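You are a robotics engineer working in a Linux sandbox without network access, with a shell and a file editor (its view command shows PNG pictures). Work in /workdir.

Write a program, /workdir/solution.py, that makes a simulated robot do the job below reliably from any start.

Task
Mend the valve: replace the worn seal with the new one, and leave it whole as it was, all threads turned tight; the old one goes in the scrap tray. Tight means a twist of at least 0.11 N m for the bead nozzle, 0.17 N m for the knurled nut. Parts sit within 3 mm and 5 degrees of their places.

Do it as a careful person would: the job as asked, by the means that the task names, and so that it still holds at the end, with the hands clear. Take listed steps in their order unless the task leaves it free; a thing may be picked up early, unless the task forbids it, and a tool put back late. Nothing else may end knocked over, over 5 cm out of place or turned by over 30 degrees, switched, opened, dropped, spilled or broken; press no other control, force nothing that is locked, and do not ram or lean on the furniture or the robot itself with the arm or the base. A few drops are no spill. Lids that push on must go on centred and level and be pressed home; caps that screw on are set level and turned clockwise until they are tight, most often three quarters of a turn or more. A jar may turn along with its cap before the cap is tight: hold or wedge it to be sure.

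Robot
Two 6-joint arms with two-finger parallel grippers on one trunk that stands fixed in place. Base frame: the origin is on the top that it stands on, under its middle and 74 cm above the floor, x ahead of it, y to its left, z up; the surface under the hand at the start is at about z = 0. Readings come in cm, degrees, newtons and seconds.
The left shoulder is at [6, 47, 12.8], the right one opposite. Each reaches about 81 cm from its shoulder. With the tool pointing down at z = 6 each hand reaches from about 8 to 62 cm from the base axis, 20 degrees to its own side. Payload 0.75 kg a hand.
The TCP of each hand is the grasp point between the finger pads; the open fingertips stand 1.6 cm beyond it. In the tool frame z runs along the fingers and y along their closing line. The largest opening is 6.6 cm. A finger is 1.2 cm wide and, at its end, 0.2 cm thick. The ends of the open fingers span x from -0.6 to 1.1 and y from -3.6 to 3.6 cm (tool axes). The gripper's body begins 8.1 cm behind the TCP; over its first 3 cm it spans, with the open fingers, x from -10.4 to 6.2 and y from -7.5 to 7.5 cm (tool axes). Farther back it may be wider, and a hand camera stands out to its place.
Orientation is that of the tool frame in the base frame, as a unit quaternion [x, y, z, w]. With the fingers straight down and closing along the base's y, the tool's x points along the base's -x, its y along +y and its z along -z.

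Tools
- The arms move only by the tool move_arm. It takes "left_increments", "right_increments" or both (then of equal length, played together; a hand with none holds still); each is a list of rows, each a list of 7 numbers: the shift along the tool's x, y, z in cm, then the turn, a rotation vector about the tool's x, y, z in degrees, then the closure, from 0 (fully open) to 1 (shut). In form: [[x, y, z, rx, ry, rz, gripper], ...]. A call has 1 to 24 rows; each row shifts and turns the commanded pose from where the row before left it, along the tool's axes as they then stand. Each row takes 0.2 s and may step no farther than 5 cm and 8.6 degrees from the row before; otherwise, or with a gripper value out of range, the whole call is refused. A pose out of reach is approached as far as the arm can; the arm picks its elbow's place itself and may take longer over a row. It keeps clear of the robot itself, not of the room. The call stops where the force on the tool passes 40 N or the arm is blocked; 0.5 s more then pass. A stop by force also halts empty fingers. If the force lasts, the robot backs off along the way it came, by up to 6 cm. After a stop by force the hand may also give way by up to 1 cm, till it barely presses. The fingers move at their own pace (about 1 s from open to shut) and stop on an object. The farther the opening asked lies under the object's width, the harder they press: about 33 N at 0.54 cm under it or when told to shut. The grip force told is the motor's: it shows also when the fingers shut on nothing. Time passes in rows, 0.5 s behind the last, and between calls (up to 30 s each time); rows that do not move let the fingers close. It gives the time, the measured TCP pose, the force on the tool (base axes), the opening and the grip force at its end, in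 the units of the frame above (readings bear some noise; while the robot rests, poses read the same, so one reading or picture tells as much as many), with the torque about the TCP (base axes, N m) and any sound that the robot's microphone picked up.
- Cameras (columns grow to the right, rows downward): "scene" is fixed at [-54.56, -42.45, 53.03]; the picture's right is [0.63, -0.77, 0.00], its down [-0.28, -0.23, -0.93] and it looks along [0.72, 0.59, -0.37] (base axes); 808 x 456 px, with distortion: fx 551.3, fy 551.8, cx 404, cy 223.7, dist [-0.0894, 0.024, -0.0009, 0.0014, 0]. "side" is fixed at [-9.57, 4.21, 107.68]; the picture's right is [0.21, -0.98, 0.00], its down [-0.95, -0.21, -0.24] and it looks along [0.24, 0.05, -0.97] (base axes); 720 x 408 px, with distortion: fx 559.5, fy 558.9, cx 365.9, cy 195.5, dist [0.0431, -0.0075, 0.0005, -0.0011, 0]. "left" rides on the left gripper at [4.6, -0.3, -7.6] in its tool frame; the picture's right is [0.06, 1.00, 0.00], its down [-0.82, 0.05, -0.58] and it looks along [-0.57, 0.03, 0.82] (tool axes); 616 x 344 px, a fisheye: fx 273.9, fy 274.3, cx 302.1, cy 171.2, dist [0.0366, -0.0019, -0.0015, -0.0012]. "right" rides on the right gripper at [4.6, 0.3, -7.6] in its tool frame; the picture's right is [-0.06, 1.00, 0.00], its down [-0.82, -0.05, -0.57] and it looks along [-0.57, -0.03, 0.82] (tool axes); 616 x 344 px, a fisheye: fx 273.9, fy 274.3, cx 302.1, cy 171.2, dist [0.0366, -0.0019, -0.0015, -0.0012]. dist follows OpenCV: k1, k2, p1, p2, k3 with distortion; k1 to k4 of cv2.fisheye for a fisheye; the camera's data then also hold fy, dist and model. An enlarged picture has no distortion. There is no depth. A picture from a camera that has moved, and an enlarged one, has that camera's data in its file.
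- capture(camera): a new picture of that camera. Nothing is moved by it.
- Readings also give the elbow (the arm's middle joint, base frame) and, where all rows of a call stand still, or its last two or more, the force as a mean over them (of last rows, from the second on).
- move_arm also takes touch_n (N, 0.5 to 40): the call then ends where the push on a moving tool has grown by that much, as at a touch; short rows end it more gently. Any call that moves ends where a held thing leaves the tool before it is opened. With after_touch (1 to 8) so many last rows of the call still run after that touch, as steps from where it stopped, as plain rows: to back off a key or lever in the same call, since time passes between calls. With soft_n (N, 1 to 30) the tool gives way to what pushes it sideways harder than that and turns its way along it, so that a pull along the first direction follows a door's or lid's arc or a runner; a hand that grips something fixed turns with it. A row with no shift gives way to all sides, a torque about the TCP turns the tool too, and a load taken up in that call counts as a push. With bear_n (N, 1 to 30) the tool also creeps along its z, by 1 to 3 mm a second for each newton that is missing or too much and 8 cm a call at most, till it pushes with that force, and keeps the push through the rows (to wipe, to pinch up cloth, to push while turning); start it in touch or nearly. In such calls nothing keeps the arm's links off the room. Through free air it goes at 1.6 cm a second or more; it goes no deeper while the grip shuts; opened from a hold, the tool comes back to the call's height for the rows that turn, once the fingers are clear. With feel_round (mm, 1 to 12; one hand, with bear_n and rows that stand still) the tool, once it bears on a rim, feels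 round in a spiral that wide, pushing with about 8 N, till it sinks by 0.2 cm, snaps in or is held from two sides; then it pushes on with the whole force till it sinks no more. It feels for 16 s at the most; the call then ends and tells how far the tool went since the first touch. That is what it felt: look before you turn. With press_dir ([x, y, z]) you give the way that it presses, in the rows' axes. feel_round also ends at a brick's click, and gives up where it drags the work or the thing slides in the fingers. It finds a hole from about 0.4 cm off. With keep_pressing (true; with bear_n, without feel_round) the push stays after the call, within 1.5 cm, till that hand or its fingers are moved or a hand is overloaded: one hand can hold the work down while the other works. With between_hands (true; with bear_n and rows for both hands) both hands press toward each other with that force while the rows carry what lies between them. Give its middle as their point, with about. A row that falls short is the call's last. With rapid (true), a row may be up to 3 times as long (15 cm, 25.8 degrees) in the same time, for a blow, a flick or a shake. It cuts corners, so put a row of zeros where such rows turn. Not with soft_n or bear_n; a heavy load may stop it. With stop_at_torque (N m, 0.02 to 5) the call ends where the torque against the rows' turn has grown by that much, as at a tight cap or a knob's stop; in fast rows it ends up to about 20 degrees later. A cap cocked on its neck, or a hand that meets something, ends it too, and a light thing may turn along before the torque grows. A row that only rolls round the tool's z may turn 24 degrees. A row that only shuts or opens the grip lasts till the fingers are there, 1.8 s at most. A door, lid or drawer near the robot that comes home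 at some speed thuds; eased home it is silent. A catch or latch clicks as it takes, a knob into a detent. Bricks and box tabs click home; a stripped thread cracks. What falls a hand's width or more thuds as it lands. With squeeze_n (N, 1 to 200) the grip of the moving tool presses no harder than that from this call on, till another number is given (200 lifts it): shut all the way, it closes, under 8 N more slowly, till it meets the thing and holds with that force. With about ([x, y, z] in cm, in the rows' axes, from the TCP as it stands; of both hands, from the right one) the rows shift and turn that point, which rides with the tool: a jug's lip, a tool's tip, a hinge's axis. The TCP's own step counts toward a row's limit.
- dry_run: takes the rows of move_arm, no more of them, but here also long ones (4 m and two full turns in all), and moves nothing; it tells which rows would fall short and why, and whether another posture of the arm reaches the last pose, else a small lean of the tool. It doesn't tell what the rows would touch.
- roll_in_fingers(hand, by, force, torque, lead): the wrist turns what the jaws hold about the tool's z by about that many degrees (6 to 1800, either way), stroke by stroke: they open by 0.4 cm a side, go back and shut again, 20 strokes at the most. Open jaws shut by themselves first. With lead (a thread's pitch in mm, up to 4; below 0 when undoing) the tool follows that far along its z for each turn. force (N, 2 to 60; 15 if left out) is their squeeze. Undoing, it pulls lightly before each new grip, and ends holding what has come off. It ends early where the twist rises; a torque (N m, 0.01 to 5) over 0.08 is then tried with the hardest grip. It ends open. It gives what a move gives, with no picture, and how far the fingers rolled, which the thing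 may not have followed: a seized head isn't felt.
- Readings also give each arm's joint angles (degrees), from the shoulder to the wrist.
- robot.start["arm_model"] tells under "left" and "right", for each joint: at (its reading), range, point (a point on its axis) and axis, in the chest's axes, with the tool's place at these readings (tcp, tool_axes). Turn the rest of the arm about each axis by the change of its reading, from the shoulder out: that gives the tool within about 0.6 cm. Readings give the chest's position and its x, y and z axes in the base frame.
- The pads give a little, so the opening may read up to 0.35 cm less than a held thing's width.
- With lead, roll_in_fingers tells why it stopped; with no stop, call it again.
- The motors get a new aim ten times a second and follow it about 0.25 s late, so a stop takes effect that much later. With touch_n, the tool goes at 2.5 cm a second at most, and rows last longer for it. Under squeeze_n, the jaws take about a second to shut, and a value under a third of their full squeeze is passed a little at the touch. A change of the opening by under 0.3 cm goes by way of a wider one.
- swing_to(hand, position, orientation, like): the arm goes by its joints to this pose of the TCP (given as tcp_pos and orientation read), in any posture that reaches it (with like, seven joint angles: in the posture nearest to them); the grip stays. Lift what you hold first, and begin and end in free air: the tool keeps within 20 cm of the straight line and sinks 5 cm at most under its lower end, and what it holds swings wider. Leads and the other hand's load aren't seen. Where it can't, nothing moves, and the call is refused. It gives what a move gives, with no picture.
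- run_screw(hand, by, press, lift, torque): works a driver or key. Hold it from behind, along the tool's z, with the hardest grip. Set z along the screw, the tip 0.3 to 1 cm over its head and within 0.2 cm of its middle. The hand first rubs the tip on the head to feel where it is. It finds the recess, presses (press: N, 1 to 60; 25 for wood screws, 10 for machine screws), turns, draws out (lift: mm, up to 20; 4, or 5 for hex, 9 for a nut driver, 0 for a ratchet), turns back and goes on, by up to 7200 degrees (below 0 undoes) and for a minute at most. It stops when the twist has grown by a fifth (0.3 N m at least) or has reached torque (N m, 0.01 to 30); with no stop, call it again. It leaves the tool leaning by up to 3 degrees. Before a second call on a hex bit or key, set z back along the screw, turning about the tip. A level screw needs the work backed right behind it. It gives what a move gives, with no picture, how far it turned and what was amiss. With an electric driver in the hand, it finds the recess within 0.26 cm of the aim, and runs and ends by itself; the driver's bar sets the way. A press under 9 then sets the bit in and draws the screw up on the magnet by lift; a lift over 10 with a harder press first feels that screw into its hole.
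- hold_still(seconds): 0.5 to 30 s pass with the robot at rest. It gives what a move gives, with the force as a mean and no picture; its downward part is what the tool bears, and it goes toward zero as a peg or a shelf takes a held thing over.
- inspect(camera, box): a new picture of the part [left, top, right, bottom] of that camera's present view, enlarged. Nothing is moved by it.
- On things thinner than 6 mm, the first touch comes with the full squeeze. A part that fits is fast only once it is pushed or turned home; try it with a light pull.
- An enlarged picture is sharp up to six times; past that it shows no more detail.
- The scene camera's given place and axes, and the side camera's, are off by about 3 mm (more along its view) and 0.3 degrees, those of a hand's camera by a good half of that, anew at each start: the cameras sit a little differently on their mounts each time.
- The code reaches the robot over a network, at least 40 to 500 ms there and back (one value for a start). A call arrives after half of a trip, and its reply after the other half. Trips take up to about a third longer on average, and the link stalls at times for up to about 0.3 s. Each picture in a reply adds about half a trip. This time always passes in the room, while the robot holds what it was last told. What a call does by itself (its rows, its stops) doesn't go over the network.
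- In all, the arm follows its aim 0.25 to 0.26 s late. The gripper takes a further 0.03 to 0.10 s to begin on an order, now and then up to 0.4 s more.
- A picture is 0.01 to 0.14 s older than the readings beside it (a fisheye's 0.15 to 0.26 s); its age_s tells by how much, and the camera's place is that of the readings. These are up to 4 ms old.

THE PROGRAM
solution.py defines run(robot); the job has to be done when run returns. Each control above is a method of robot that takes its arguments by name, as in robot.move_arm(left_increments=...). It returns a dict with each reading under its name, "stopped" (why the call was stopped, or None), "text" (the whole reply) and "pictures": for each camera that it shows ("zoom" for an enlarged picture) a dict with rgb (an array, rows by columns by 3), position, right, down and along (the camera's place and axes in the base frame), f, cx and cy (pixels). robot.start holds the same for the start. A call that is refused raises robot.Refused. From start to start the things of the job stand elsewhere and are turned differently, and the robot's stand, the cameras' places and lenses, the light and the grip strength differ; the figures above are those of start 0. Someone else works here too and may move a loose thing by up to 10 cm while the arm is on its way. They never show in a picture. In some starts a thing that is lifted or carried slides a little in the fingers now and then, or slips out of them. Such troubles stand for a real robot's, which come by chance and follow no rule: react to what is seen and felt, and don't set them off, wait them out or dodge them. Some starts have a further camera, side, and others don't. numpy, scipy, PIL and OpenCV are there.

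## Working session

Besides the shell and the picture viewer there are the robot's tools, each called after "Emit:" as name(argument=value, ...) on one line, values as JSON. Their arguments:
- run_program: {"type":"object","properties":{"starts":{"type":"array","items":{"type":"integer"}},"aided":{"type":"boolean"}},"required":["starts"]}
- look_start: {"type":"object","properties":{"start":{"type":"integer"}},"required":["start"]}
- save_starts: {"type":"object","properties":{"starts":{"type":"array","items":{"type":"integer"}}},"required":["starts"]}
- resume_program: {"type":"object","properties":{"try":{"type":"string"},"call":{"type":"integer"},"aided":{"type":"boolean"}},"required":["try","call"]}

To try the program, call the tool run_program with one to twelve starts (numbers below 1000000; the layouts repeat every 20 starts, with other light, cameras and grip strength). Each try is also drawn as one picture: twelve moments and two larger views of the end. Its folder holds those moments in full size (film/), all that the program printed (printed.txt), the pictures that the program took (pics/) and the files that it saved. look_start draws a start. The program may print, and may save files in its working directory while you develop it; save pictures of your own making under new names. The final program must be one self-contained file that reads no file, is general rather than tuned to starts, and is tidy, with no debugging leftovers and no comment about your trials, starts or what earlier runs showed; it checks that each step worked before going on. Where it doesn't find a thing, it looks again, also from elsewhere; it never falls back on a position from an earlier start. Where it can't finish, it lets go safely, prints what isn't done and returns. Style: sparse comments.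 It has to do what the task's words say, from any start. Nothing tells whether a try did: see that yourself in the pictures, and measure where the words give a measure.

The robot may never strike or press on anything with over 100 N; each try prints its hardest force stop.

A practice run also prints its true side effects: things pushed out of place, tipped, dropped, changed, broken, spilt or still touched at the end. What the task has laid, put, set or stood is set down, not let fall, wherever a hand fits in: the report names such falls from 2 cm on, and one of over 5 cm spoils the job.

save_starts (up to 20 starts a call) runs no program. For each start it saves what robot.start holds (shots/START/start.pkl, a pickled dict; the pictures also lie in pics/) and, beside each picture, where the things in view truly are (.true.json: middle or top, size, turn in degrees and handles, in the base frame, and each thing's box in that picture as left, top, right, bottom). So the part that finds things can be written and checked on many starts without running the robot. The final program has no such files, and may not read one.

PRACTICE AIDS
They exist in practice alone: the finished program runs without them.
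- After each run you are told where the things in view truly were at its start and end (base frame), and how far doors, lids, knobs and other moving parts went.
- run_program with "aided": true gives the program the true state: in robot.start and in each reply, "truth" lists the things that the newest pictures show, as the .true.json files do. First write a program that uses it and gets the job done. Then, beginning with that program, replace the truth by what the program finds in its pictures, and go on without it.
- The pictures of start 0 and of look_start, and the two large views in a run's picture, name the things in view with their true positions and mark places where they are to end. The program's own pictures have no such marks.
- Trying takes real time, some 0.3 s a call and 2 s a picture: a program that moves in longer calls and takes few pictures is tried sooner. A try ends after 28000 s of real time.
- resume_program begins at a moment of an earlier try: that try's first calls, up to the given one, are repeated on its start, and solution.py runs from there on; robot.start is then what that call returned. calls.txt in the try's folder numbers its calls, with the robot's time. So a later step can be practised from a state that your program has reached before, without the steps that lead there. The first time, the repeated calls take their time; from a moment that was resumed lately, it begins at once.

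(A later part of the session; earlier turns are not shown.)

View /workdir/v/a.png

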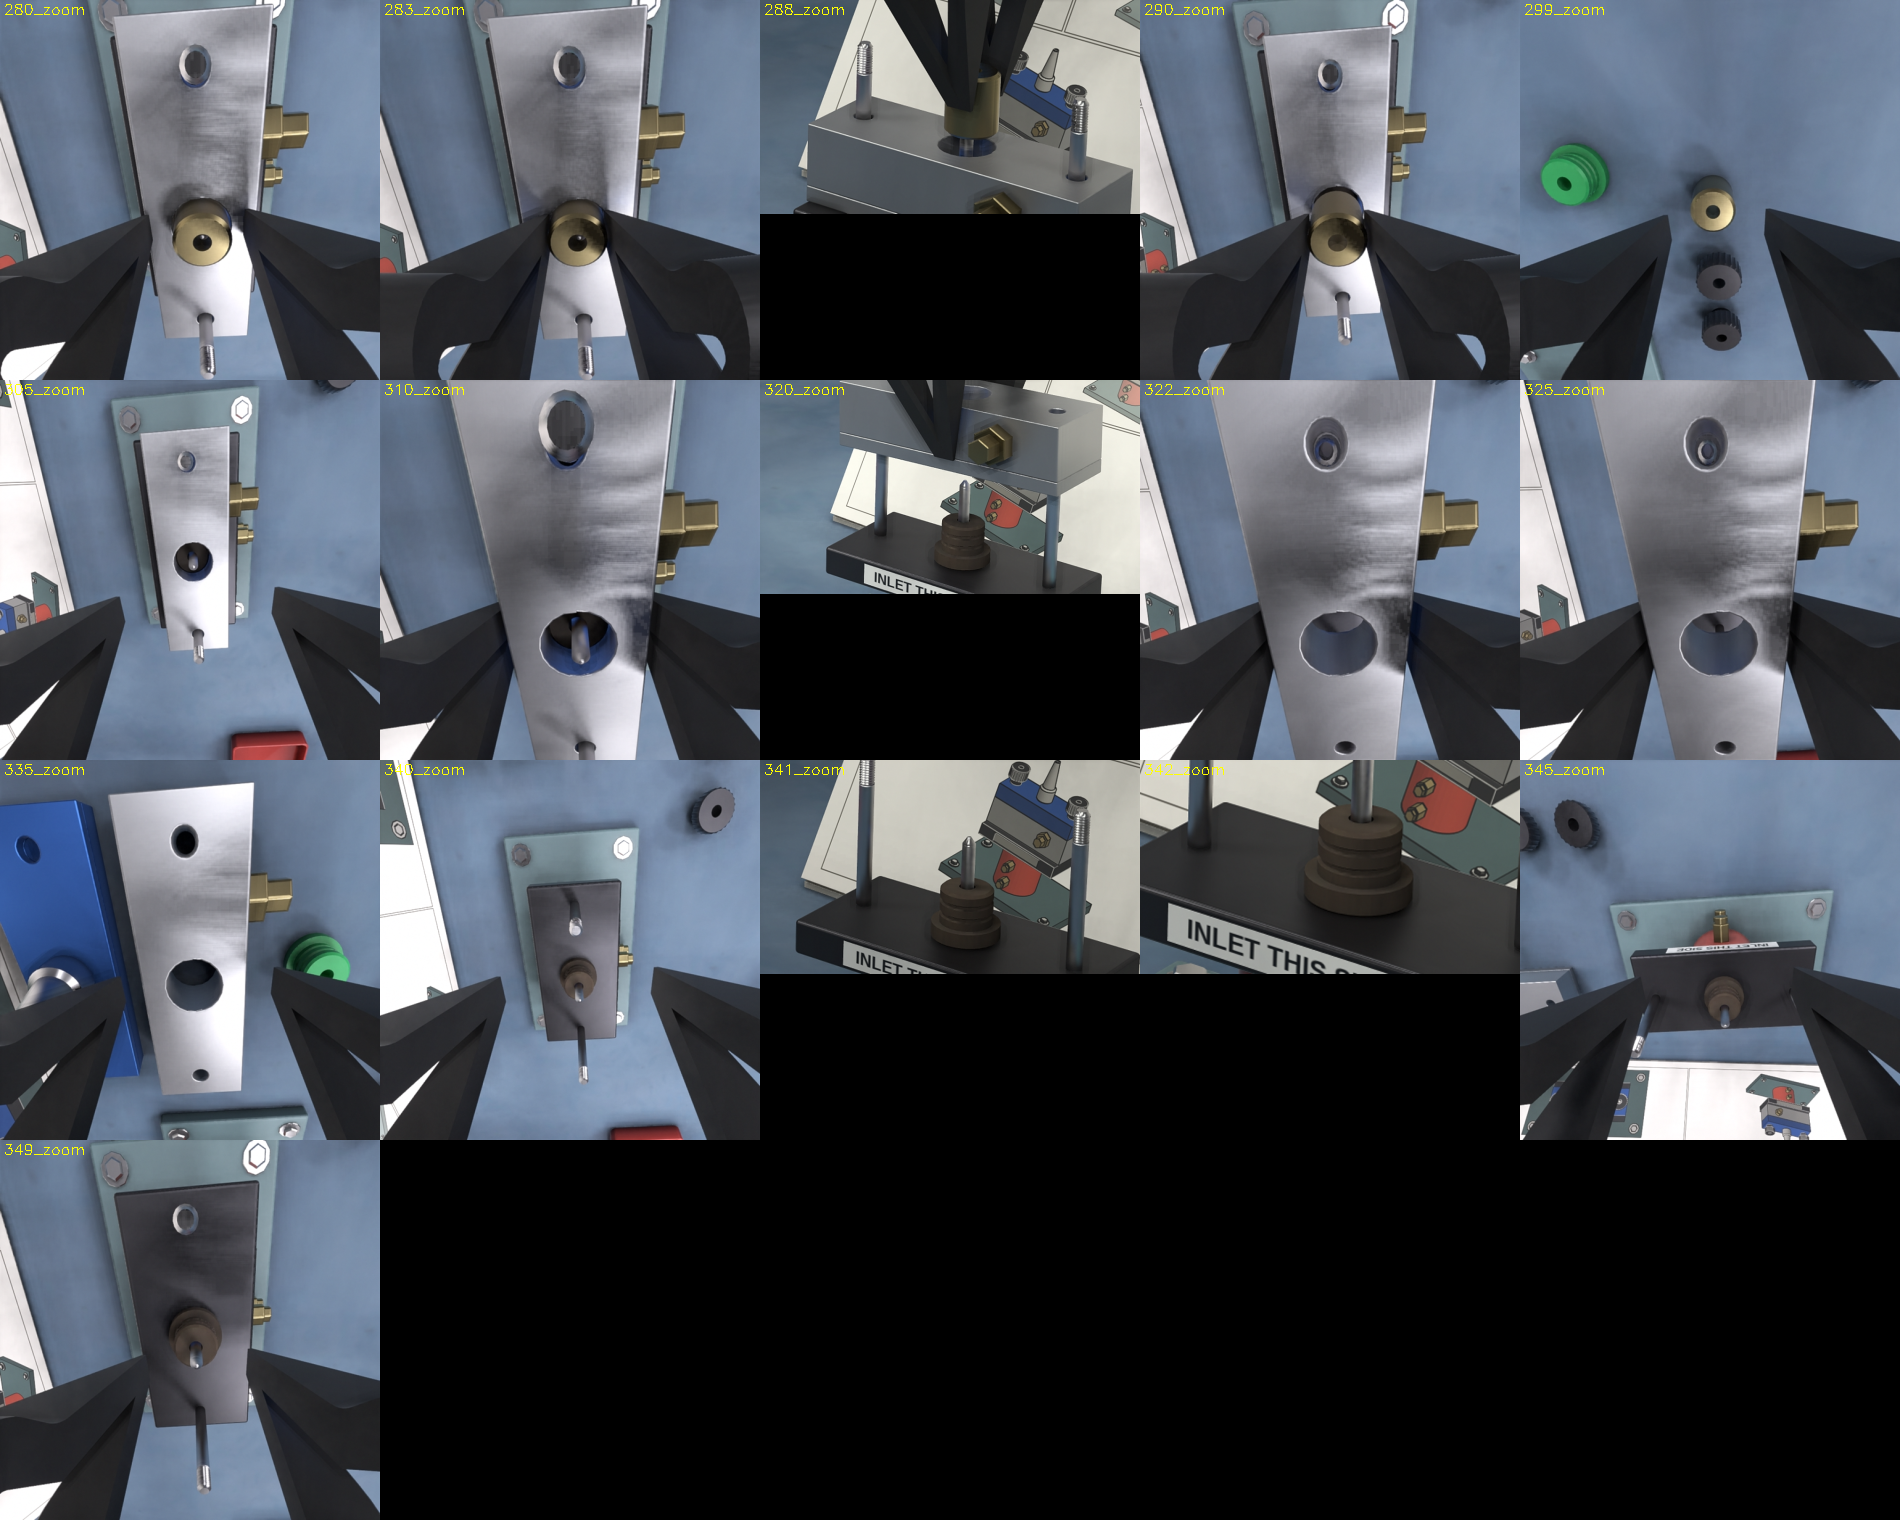

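```bash
cd /workdir; ls; wc -l *.py; cat vis0.py
```

```text
arm0.py
cal9.pkl
exp.py
lib0.py
mont.py
pics
runs
shots
solution.py
start0
t1.py
t2.py
t3.py
t4.py
t5.py
tools_list.py
v
vis0.py
  121 arm0.py
   18 exp.py
   12 lib0.py
   15 mont.py
  265 solution.py
   15 t1.py
   47 t2.py
   23 t3.py
   11 t4.py
   24 t5.py
   11 tools_list.py
  126 vis0.py
  688 total
import numpy as np, cv2
from scipy.spatial.transform import Rotation as Rot

def T_(R=np.eye(3),p=(0,0,0)):
    T=np.eye(4);T[:3,:3]=R;T[:3,3]=p;return T
def inv(T): return T_(T[:3,:3].T,-T[:3,:3].T@T[:3,3])
def app(T,P): return np.asarray(P)@T[:3,:3].T+T[:3,3]
def twist(v): return T_(Rot.from_rotvec(v[3:]).as_matrix(),v[:3])
def camT(p): 
    R=np.array([p['right'],p['down'],p['along']],float).T
    return T_(Rot.from_matrix(R).as_matrix(),p['position'])

def hits(solid,o,D):
    """ray parameter at which rays o + t D enter a solid"""
    with np.errstate(divide='ignore',invalid='ignore'):
        if solid[0]=='box':
            a=(np.array(solid[1:7:2])-o)/D;b=(np.array(solid[2:7:2])-o)/D
            t0=np.minimum(a,b).max(1);t1=np.maximum(a,b).min(1)
        else:
            _,x,y,z0,z1,r0,r1=solid[:7]
            k=(r1-r0)/(z1-z0);ox,oy,ro=o[0]-x,o[1]-y,r0+k*(o[2]-z0)
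            A=D[:,0]**2+D[:,1]**2-(k*D[:,2])**2;B=ox*D[:,0]+oy*D[:,1]-ro*k*D[:,2];C=ox*ox+oy*oy-ro*ro
            s=np.sqrt(B*B-A*C);a=(z0-o[2])/D[:,2];b=(z1-o[2])/D[:,2]
            lo,hi=np.minimum(a,b),np.maximum(a,b)
            u,v=(-B-s)/A,(-B+s)/A
            down=k*D[:,2]>0
            t0=np.where(A>0,np.maximum(lo,u),np.where(down,np.maximum(lo,u),lo))
            t1=np.where(A>0,np.minimum(hi,v),np.where(down,hi,np.minimum(hi,v)))
        return np.where((t0<t1)&(t0>0),t0,np.inf)

def outline(solid,o,step):
    P,T=[],[]
    def seg(a,b):
        a,b=np.array(a,float),np.array(b,float);L=np.linalg.norm(b-a);n=max(1,int(round(L/step)))
        P.append(a+np.outer((np.arange(n)+.5)/n,b-a));T.append(np.tile((b-a)/L,(n,1)))
    def ring(x,y,z,r):
        a=np.arange(0,6.283,min(step/r,.5))
        P.append(np.c_[x+r*np.cos(a),y+r*np.sin(a),z+0*a]);T.append(np.c_[-np.sin(a),np.cos(a),0*a])
    if solid[0]=='box':
        _,x0,x1,y0,y1,z0,z1=solid[:7]
        for z in(z0,z1):
            for x in(x0,x1): seg((x,y0,z),(x,y1,z))
            for y in(y0,y1): seg((x0,y,z),(x1,y,z))
        for x in(x0,x1):
            for y in(y0,y1): seg((x,y,z0),(x,y,z1))
    elif solid[0]=='ring': ring(*solid[1:5])
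    else:
        _,x,y,z0,z1,r0,r1=solid[:7]
        ring(x,y,z0,r0);ring(x,y,z1,r1)
        d=np.hypot(o[0]-x,o[1]-y);c=(r0+(r1-r0)/(z1-z0)*(o[2]-z0))/max(d,1e-6)
        if abs(c)<1:
            for s in(-1,1):
                a=np.arctan2(o[1]-y,o[0]-x)+s*np.arccos(c);u=np.array([np.cos(a),np.sin(a)])
                seg((x+r0*u[0],y+r0*u[1],z0),(x+r1*u[0],y+r1*u[1],z1))
    return np.vstack(P),np.vstack(T)

def samples(model,C,step=.25):
    """C: camera in model frame"""
    o=C[:3,3]
    L=[outline(s,o,step) for s in model]
    P=np.vstack([l[0] for l in L]);T=np.vstack([l[1] for l in L]);I=np.concatenate([[i]*len(l[0]) for i,l in enumerate(L)])
    D=P-o;n=np.linalg.norm(D,axis=1);ok=np.ones(len(P),bool)
    for s in model:
        if s[0]!='ring': ok&=hits(s,o,D/n[:,None])>n-.04
    return P,T,I,ok
def proj(pic,C,P):
    Q=app(inv(C),P);return Q[:,:2]/np.maximum(Q[:,2:],.1)*pic['f']+[pic['cx'],pic['cy']]
def prep(pic):
    g=cv2.GaussianBlur(np.sqrt(pic['rgb'].astype(np.float32)+8),(0,0),.8)
    return g
def profiles(g,uv,n,R):
    d=np.arange(-R,R+.01,.5)
    X=(uv[:,None]+n[:,None]*d[None,:,None]).astype(np.float32)
    t=np.c_[-n[:,1],n[:,0]].astype(np.float32)
    v=sum(cv2.remap(g,X[...,0]+k*t[:,:1],X[...,1]+k*t[:,1:],cv2.INTER_LINEAR,borderMode=cv2.BORDER_REPLICATE) for k in(-2,0,2))/3
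    G=np.linalg.norm(v[:,2:]-v[:,:-2],axis=2)
    return d[1:-1],G
def match(pic,g,C,P,T,sig):
    uv=proj(pic,C,P);t=proj(pic,C,P+.01*T)-uv;t/=np.linalg.norm(t,axis=1)[:,None]+1e-9;n=np.c_[-t[:,1],t[:,0]]
    d,G=profiles(g,uv,n,np.ceil(2.5*sig+2))
    c=G[:,1:-1];pk=(c>G[:,:-2])&(c>=G[:,2:])&(c>.12)
    off=.25*(G[:,:-2]-G[:,2:])/np.minimum(G[:,:-2]-2*c+G[:,2:],-1e-6)
    dd=d[1:-1]+np.where(pk,off,0)
    w=pk*c/(c+.5)*np.exp(-.5*(dd/sig)**2)
    s=w.sum(1)
    h,wd=g.shape[:2];ins=(uv[:,0]>3)&(uv[:,0]<wd-4)&(uv[:,1]>3)&(uv[:,1]<h-4)
    return uv,n,(w*dd).sum(1)/(s+1e-9),ins*s/(s+.15)
def fit(pic,model,C,sigs=(12,8,6,4,3,2,1.5,1,1),mask=None):
    g=prep(pic)
    for sig in sigs:
      for it in range(2):
        P,T,I,ok=samples(model,C);P,T=P[ok],T[ok]
        uv,n,e,w=match(pic,g,C,P,T,sig)
        J=np.stack([((proj(pic,C@twist(np.eye(6)[k]*1e-4),P)-uv)*n).sum(1)/1e-4 for k in range(6)],1)
        H=J.T@(J*w[:,None])+np.diag([1,1,1,100,100,100])*sig**2*3
        C=C@twist(np.linalg.solve(H,J.T@(w*e)))
    return C,w.mean()
def draw(pic,model,C,k=1,col=(255,255,0),im=None):
    if im is None: im=cv2.resize(pic['rgb'],None,fx=k,fy=k,interpolation=cv2.INTER_CUBIC)
    P,T,I,ok=samples(model,C,.1)
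    for u,v in proj(pic,C,P[ok]):
        u,v=int(round((u+.5)*k-.5)),int(round((v+.5)*k-.5))
        if 0<=u<im.shape[1] and 0<=v<im.shape[0]: im[v,u]=col
    return im
def coarse(pic,model,C,R=60):
    g=prep(pic);P,T,I,ok=samples(model,C);P,T=P[ok],T[ok]
    gx=cv2.Sobel(g,cv2.CV_32F,1,0)/8;gy=cv2.Sobel(g,cv2.CV_32F,0,1)/8
    E=[]
    m=np.sqrt((gx**2+gy**2).sum(2))
    for a in np.arange(8)*np.pi/8:
        e=np.linalg.norm(gx*np.cos(a)+gy*np.sin(a),axis=2)
        e=(e/(m+1e-3))**8*m/(m+.3)
        E.append(np.pad(cv2.GaussianBlur(e,(0,0),2.5),R))
    best=(-1,)
    for roll in (-4,-2,0,2,4):
      for dz in (-.6,0,.6):
        C1=C@twist(np.array([0,0,dz,0,0,np.radians(roll)]))
        uv=proj(pic,C1,P);t=proj(pic,C1,P+.01*T)-uv;b=np.round((np.arctan2(t[:,1],t[:,0])+np.pi/2)/(np.pi/8)).astype(int)%8
        S=np.zeros((2*R+1,2*R+1),np.float32)
        for (u,v),k in zip(np.round(uv).astype(int),b):
            if 0<=u<g.shape[1] and 0<=v<g.shape[0]: S+=E[k][v:v+2*R+1,u:u+2*R+1]
        j=np.unravel_index(S.argmax(),S.shape)
        if S.max()>best[0]: best=(S.max(),C1,j[1]-R,j[0]-R,uv.mean(0))
    _,C1,du,dv,c=best
    ray=lambda u:(lambda r:r/np.linalg.norm(r))(np.r_[(u-[pic['cx'],pic['cy']])/pic['f'],1])
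    return C1@twist(np.r_[0,0,0,np.cross(ray(c+[du,dv]),ray(c))])
```

```bash
cd /workdir; cat arm0.py; cat exp.py; cat mont.py
```

```text
from scipy.optimize import least_squares
import pickle
np.set_printoptions(suppress=True,linewidth=200,precision=2)
def down(yaw,pitch=0):
    return Rot.from_euler('z',yaw,degrees=True).as_matrix()@Rot.from_euler('y',-pitch,degrees=True).as_matrix()@np.diag([-1.,1,-1])
def err(A,B): return np.r_[A[:3,3]-B[:3,3],Rot.from_matrix(A[:3,:3]@B[:3,:3].T).as_rotvec(degrees=True)]
def shift(T,e): return T_(Rot.from_rotvec(e[3:],degrees=True).as_matrix()@T[:3,:3],T[:3,3]+e[:3])
STAND=[('box',-4.96,4.96,-8.47,8.47,0,.82),('cone',0,0,.82,5.66,2.73,2.73),('box',-2.87,2.87,-5.76,5.76,5.66,7)]+[('ring',a*3.81,b*7.31,.92,.68) for a in(-1,1) for b in(-1,1)]
HOUSING=[('box',-1.98,1.98,-5.8,5.8,7,10.2)]
PLATE=[('box',-1.98,1.98,-5.8,5.8,10.2,12),('cone',0,0,12,13.5,1.04,1.04),('cone',0,0,13.8,17,.75,.33)]
def NUT(y): return [('cone',0,y,12,12.75,.72,.72),('cone',0,y,12.75,14,1.19,1.19),('ring',0,y,14,.32)]
WHOLE=STAND+HOUSING+PLATE+NUT(4.6)+NUT(-4.6)
IDX=[0,1,3,4,5,6]
class Arm:
    def __init__(s,robot,h,V):
        s.robot,s.h,s.V=robot,h,V;r=s.r=robot.start
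        M=r['arm_model'][h];c=np.array([0,0,12.8])
        s.at=np.array(M['at'])[IDX];s.pt=np.array(M['point'])[IDX]+c;s.ax=np.array(M['axis'])[IDX]
        s.ax/=np.linalg.norm(s.ax,axis=1)[:,None]
        s.T0=T_(Rot.from_matrix(np.array(M['tool_axes']).T).as_matrix(),np.array(M['tcp'])+c)
        s.off=np.zeros(6);s.mount=np.eye(4);s.seen=[];s.cmd=s.read();s.g=1-r[h+'_gripper_width']/6.6;s.g=min(1,max(0,s.g))
        s.X=None;s.log=[]
    def fk(s,q,jac=False):
        T=np.eye(4);A=[];P=[]
        for a,p,d in zip(s.ax,s.pt,q-s.at):
            A.append(T[:3,:3]@a);P.append(app(T,p))
            R=cv2.Rodrigues(a*np.radians(d))[0];T=T@T_(R,p-R@p)
        T=T@s.T0
        if jac: return T,np.c_[np.cross(A,T[:3,3]-np.array(P))*np.pi/180,A].T
        return T
    def ik(s,T,q=None):
        q=s.q() if q is None else q
        for i in range(40):
            F,J=s.fk(q,True);e=err(T,F)
            if abs(e).max()<1e-3: break
            d=np.linalg.solve(J.T@J+1e-4*np.eye(6),J.T@e);q=q+d*min(1,15/abs(d).max())
        return q
    def q(s): return np.array(s.r[s.h+'_joint angles'])[IDX]
    def read(s): return T_(Rot.from_quat(s.r[s.h+'_orientation']).as_matrix(),s.r[s.h+'_tcp_pos'])
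    def true(s,T=None): return inv(s.V)@s.fk(s.ik(s.read() if T is None else T)+s.off)
    def toread(s,T): return s.fk(s.ik(s.V@T)-s.off)
    def rows(s,A,B,step=3,ang=8):
        rv=Rot.from_matrix(A[:3,:3].T@B[:3,:3]).as_rotvec(degrees=True);d=B[:3,3]-A[:3,3]
        n=max(1,int(np.ceil(max(np.linalg.norm(d)/step,np.linalg.norm(rv)/ang))))
        return [[float(x) for x in np.r_[(A[:3,:3]@Rot.from_rotvec(rv*i/n,degrees=True).as_matrix()).T@d/n,rv/n,s.g]] for i in range(n)]
    def send(s,rows,**k):
        while rows:
            s.r=s.robot.move_arm(**{s.h+'_increments':rows[:24]},**k)
            for w in rows[:24]: s.cmd=s.cmd@T_(Rot.from_rotvec(w[3:6],degrees=True).as_matrix(),w[:3]);s.g=w[6]
            rows=rows[24:]
            if s.r['stopped']: print('  stopped:',s.r['stopped'][:90]);s.cmd=s.read()
            if s.r['stopped'] and ('blocked' in s.r['stopped'] or 'limit' in s.r['stopped']): s.say('ABORT');s.zoom('scene',s.true()[:3,3],6);s.pic();save(s);raise SystemExit
            if s.r['stopped']: break
        return s.r
    def to(s,B,step=3,**k):
        return s.send(s.rows(s.cmd,B,step),**k)
    def go(s,pos,R,tol=None,step=3,n=8,**k):
        T=T_(R,pos);B=s.toread(T)
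        s.to(shift(B,np.array([0,0,.4,0,0,0])),step,**k)
        if tol: s.settle(T,tol,n)
    def settle(s,T,tol,n=8):
        B=s.toread(T)
        for i in range(n):
            e=err(B,s.read())
            assert abs(e).max()<6,e
            if np.linalg.norm(e[:2])<tol and abs(e[2])<2*tol and np.linalg.norm(e[3:])<.8: break
            s.to(shift(s.cmd,e*.8))
        print('  settle',i,err(s.true(),T))
    def by(s,d,step=3,**k): return s.to(shift(s.cmd,np.r_[d,0,0,0]),step,**k)
    def grip(s,w,**k):
        s.g=float(np.clip(1-w/6.6,0,1));return s.send([[0]*6+[s.g]],**k)
    def pic(s,box=(150,10,450,200)):
        s.r={**s.r,**s.robot.hold_still(seconds=.5)}
        c=s.robot.inspect(camera=s.h,box=list(box));p=c['pictures']['zoom'];s.truth=c.get('truth')
        if s.X is None: s.X=inv(s.read())@camT(p)
        s.log.append(({k:v for k,v in s.r.items() if k!='pictures'},p,s.true(camT(p)@inv(s.X))@s.X@s.mount,s.truth))
        return p
    def look(s,model,first=False,box=(150,10,450,200)):
        p=s.pic(box);Tr=camT(p)@inv(s.X);C0=s.true(Tr)@s.X@s.mount
        C,w=fit(p,model,coarse(p,model,C0) if first else C0,sigs=(6,4,3,2,1.5,1))
        print('  look',round(w,2),err(C@inv(s.X@s.mount),C0@inv(s.X@s.mount)))
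        s.seen.append((s.ik(Tr),C));s.calib();return C
    def calib(s):
        def res(x):
            Xi=inv(s.X@twist(np.r_[x[6:9],np.radians(x[9:])]))
            return np.concatenate([err(s.fk(q+x[:6]),s.V@C@Xi)*[20,20,20,6,6,6] for q,C in s.seen]+[x[:6]/3,x[6:]/.15])
        x=least_squares(res,np.r_[s.off,np.zeros(6)]).x
        s.off=x[:6];s.mount=twist(np.r_[x[6:9],np.radians(x[9:])])
    def say(s,tag=''):
        r=s.r;h=s.h;T=s.true()
        print(tag,'t',r['clock'],'pos',T[:3,3],'tilt',np.degrees(T[:2,2]),'yaw',round(np.degrees(np.arctan2(-T[1,0],-T[0,0])),1),'F',r[h+'_force'],'M',r[h+'_wrist_torque'],'w',r[h+'_gripper_width'],r[h+'_grip_force'],'|',' / '.join(l for l in r['text'].split('\n') if not l.startswith(('left_','right_','chest','clock','stopped in','right joints','left joints'))))
    def tell(s,cam='scene',names=None):
        c=s.robot.capture(camera=cam)
        print('  truth',[(t['name'],tuple((np.array(t['centre'])-s.V[:3,3]).round(1).tolist()),t['yaw'],t['tilt']) for t in c.get('truth',[]) if 'centre' in t and t['name'] not in('leaflet','scrap tray') and (not names or any(n in t['name'] for n in names))])
        return c
    def zoom(s,cam,pt,size=9):
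        p=s.cams[cam];u,v=proj(p,camT(p),app(s.V,[pt]))[0];k=size*p['f']/np.linalg.norm(p['position']-app(s.V,pt))
        return s.robot.inspect(camera=cam,box=[int(u-k*1.7),int(v-k),int(u+k*1.7),int(v+k)])
def setup(robot,h,V,model):
    a=Arm(robot,h,T_(p=V));a.cams={c:robot.capture(camera=c)['pictures'][c] for c in('scene','side')}
    return a
def calibrate(a,model):
    for i,(pos,yaw) in enumerate([([-3,0,26],0),([0,-3,23],90),([2,-2,23],140),([0,-3,23],60)]):
        a.go(pos,down(yaw));a.look(model,i==0)
    print(a.off,a.mount[:3,3])
def save(a): pickle.dump((a.off,a.mount,a.X,a.seen),open('cal.pkl','wb'));pickle.dump(a.log,open('log.pkl','wb'))
def resume(robot,h,V,run):
    a=setup(robot,h,V,None);a.off,a.mount,a.X,a.seen=pickle.load(open(f'/workdir/runs/{run}/cal.pkl','rb'))
    a.cmd=shift(a.read(),np.array([0,0,.4,0,0,0]));return a
def roll(a,ang,rate=24,**k):
    n=int(np.ceil(abs(ang)/rate))
    return a.send([[0,0,0,0,0,ang/n,a.g]]*n,**k)
def at(a,p,yaw,ex=0): 
    R=down(yaw);return np.array(p,float)-R[:,0]*ex,R
def park(a,xy,z,yaw,w,top=19):
    p=a.true()[:3,3]
    a.go([p[0],p[1],max(top,p[2])],a.true()[:3,:3]);a.go([*xy,top],down(yaw));a.go([*xy,z+1.2],down(yaw),.15);a.say('over table')
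    a.by([0,0,-1.6],step=.4,touch_n=5);a.say('on table');a.grip(w);a.by([0,0,4]);a.pic()
def sizes(a):
    c=a.robot.capture(camera='scene')
    for t in c['truth']: print('   ',t)
def run(robot):
    a=resume(robot,'right',[26,-5,0],'011_start9')
    a.g=1-3.4/6.6
    a.go([0,.25,11.95],down(90),.1,step=1.5);a.pic();a.grip(0,squeeze_n=15);a.say('seat');a.pic()
    for i in range(3): a.by([0,0,1],step=.5);a.say('lift')
    a.tell(names=['seat']);a.zoom('scene',[0,0,12],4);a.pic()
    park(a,[-10,-17],2.9,90,3.4,top=18);a.tell(names=['seat'])
    a.go([-10,-17,18],down(90));a.grip(5.4);a.go([0,0,18],down(90));a.look(STAND+HOUSING)
    a.go([0,.3,9.4],down(90),.1,step=1.5);a.grip(0,squeeze_n=30);a.say('housing');a.pic()
    for i in range(7): a.by([0,0,1],step=.5);a.say('lift')
    a.tell(names=['hous','seal','seat'])
    a.zoom('scene',[0,0,11],5);a.pic()
    a.by([0,0,1.5]);a.pic();sizes(a)
    park(a,[2,-19],2.4,90,5.4,top=18);a.tell(names=['hous'])
    a.go([2,-19,18],down(90));a.go([0,-3,18],down(90));a.look(STAND);a.zoom('scene',[0,0,10],4);a.zoom('scene',[0,0,8],2.5)
    a.go([-4,0,16],down(0));a.look(STAND)
    a.grip(3.6);a.go([0,.25,13],down(90));a.look(STAND)
    save(a)
import cv2,numpy as np,sys,os
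def mont(fs,out,cols=3,w=616,label=True):
    ims=[]
    for f in fs:
        im=cv2.imread(f) if isinstance(f,str) else f.copy()
        h=int(round(im.shape[0]*w/im.shape[1]))
        im=cv2.resize(im,(w,h),interpolation=cv2.INTER_AREA if im.shape[1]>w else cv2.INTER_CUBIC)
        if label and isinstance(f,str): cv2.putText(im,os.path.basename(f)[:-4],(3,14),0,0.5,(0,255,255),1)
        ims.append(im)
    H=max(i.shape[0] for i in ims)
    ims=[np.pad(i,((0,H-i.shape[0]),(0,0),(0,0))) for i in ims]
    while len(ims)%cols: ims.append(np.zeros_like(ims[0]))
    cv2.imwrite(out,np.vstack([np.hstack(ims[r:r+cols]) for r in range(0,len(ims),cols)]))
if __name__=='__main__':
    mont(sys.argv[3:],'v/a.png',int(sys.argv[1]),int(sys.argv[2]))
```

```bash
cd /workdir; ls runs; ls runs/012_start9 runs/012_start9/pics runs/012_start9/film; ls shots/9 shots/9/pics; cat shots/9/pics/*scene.true.json
```

```text
002_start12
003_start9
004_start9
005_start9
006_start9
007_start9
008_start9
009_start9
010_start9
011_start9
012_start9
runs/012_start9:
cal.pkl
calls.txt
film
film.png
log.pkl
pics
printed.txt
solution.py

runs/012_start9/film:
00_280s.png
01_295s.png
02_311s.png
03_345s.png
04_364s.png
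05_376s.png
06_389s.png
07_404s.png
08_426s.png
09_432s.png
10_444s.png
11_464s.png

runs/012_start9/pics:
274_zoom.json
274_zoom.png
275_scene.json
275_scene.png
276_side.json
276_side.png
280_zoom.json
280_zoom.png
283_zoom.json
283_zoom.png
287_scene.json
287_scene.png
288_zoom.json
288_zoom.png
290_zoom.json
290_zoom.png
299_zoom.json
299_zoom.png
300_scene.json
300_scene.png
305_zoom.json
305_zoom.png
310_zoom.json
310_zoom.png
319_scene.json
319_scene.png
320_zoom.json
320_zoom.png
322_zoom.json
322_zoom.png
325_zoom.json
325_zoom.png
326_scene.json
326_scene.png
335_zoom.json
335_zoom.png
336_scene.json
336_scene.png
340_zoom.json
340_zoom.png
341_zoom.json
341_zoom.png
342_zoom.json
342_zoom.png
345_zoom.json
345_zoom.png
349_zoom.json
349_zoom.png
shots/9:
pics
start.pkl

shots/9/pics:
000_left.json
000_left.png
000_left.true.json
000_right.json
000_right.png
000_right.true.json
000_scene.json
000_scene.png
000_scene.true.json
000_side.json
000_side.png
000_side.true.json
{"time_s": 0.0, "things": [{"name": "seal", "centre": [22.3, -23.8, 1.0], "size": [2.6, 2.6, 2.0], "yaw": 19.0, "tilt": 0, "foot_top_z": [0.0, 2.0], "box": [579, 372, 598, 392]}, {"name": "valve housing", "centre": [25.2, -5.0, 8.6], "size": [11.6, 5.6, 3.2], "yaw": -90.0, "tilt": 0, "foot_top_z": [7.0, 10.2], "box": [457, 279, 531, 316]}, {"name": "nozzle plate", "centre": [26.0, -5.0, 11.6], "size": [11.6, 4.0, 2.7], "yaw": -90.0, "tilt": 0, "foot_top_z": [10.2, 12.9], "box": [458, 264, 532, 296]}, {"name": "bead nozzle", "centre": [26.0, -5.0, 14.5], "size": [2.1, 2.1, 5.0], "yaw": -90.0, "tilt": 0, "foot_top_z": [12.0, 17.0], "box": [488, 244, 501, 275]}, {"name": "knurled nut", "centre": [26.0, -0.4, 13.0], "size": [2.5, 2.5, 2.0], "yaw": -90.0, "tilt": 0, "foot_top_z": [12.0, 14.0], "box":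 [464, 254, 479, 268]}, {"name": "knurled nut", "centre": [26.0, -9.6, 13.0], "size": [2.5, 2.5, 2.0], "yaw": -90.0, "tilt": 0, "foot_top_z": [12.0, 14.0], "box": [512, 266, 528, 282]}, {"name": "scrap tray", "top": [17.5, 28.0, 0.4], "size": [12.2, 9.2], "yaw": -90.0}, {"name": "leaflet", "centre": [46.2, -10.1, 13.3], "size": [42.0, 19.3, 26.5], "yaw": -97.0, "tilt": 0, "foot_top_z": [0.0, 26.5], "box": [455, 155, 716, 369]}, {"name": "scrap tray", "centre": [17.5, 28.0, 1.3], "size": [13.0, 10.0, 2.5], "yaw": -90.0, "tilt": 0, "foot_top_z": [0.0, 2.5], "box": [284, 277, 364, 320]}]}
```

View /workdir/start0/pics/000_scene.png

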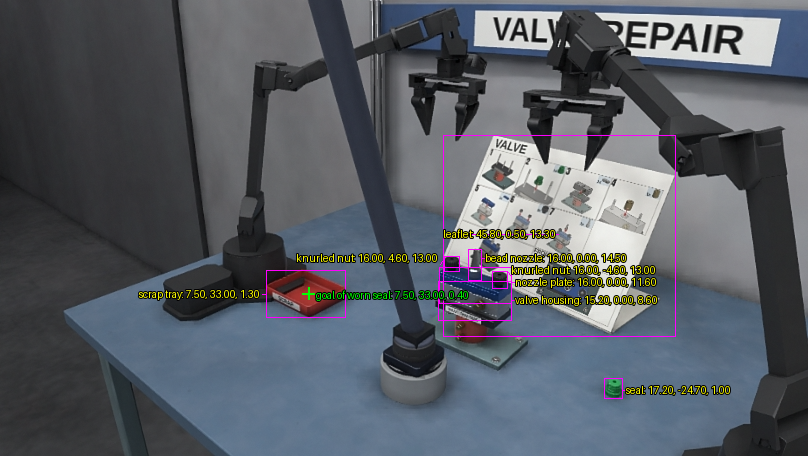

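```bash
cd /workdir; python3 mont.py 3 600 runs/012_start9/pics/34[0-9]_zoom.png runs/012_start9/pics/335_zoom.png; tail -5 runs/012_start9/calls.txt
```

```text
297 456.5 s inspect
298 458.6 s move_arm
299 461.8 s move_arm
300 463.0 s hold_still
301 463.3 s inspect
```

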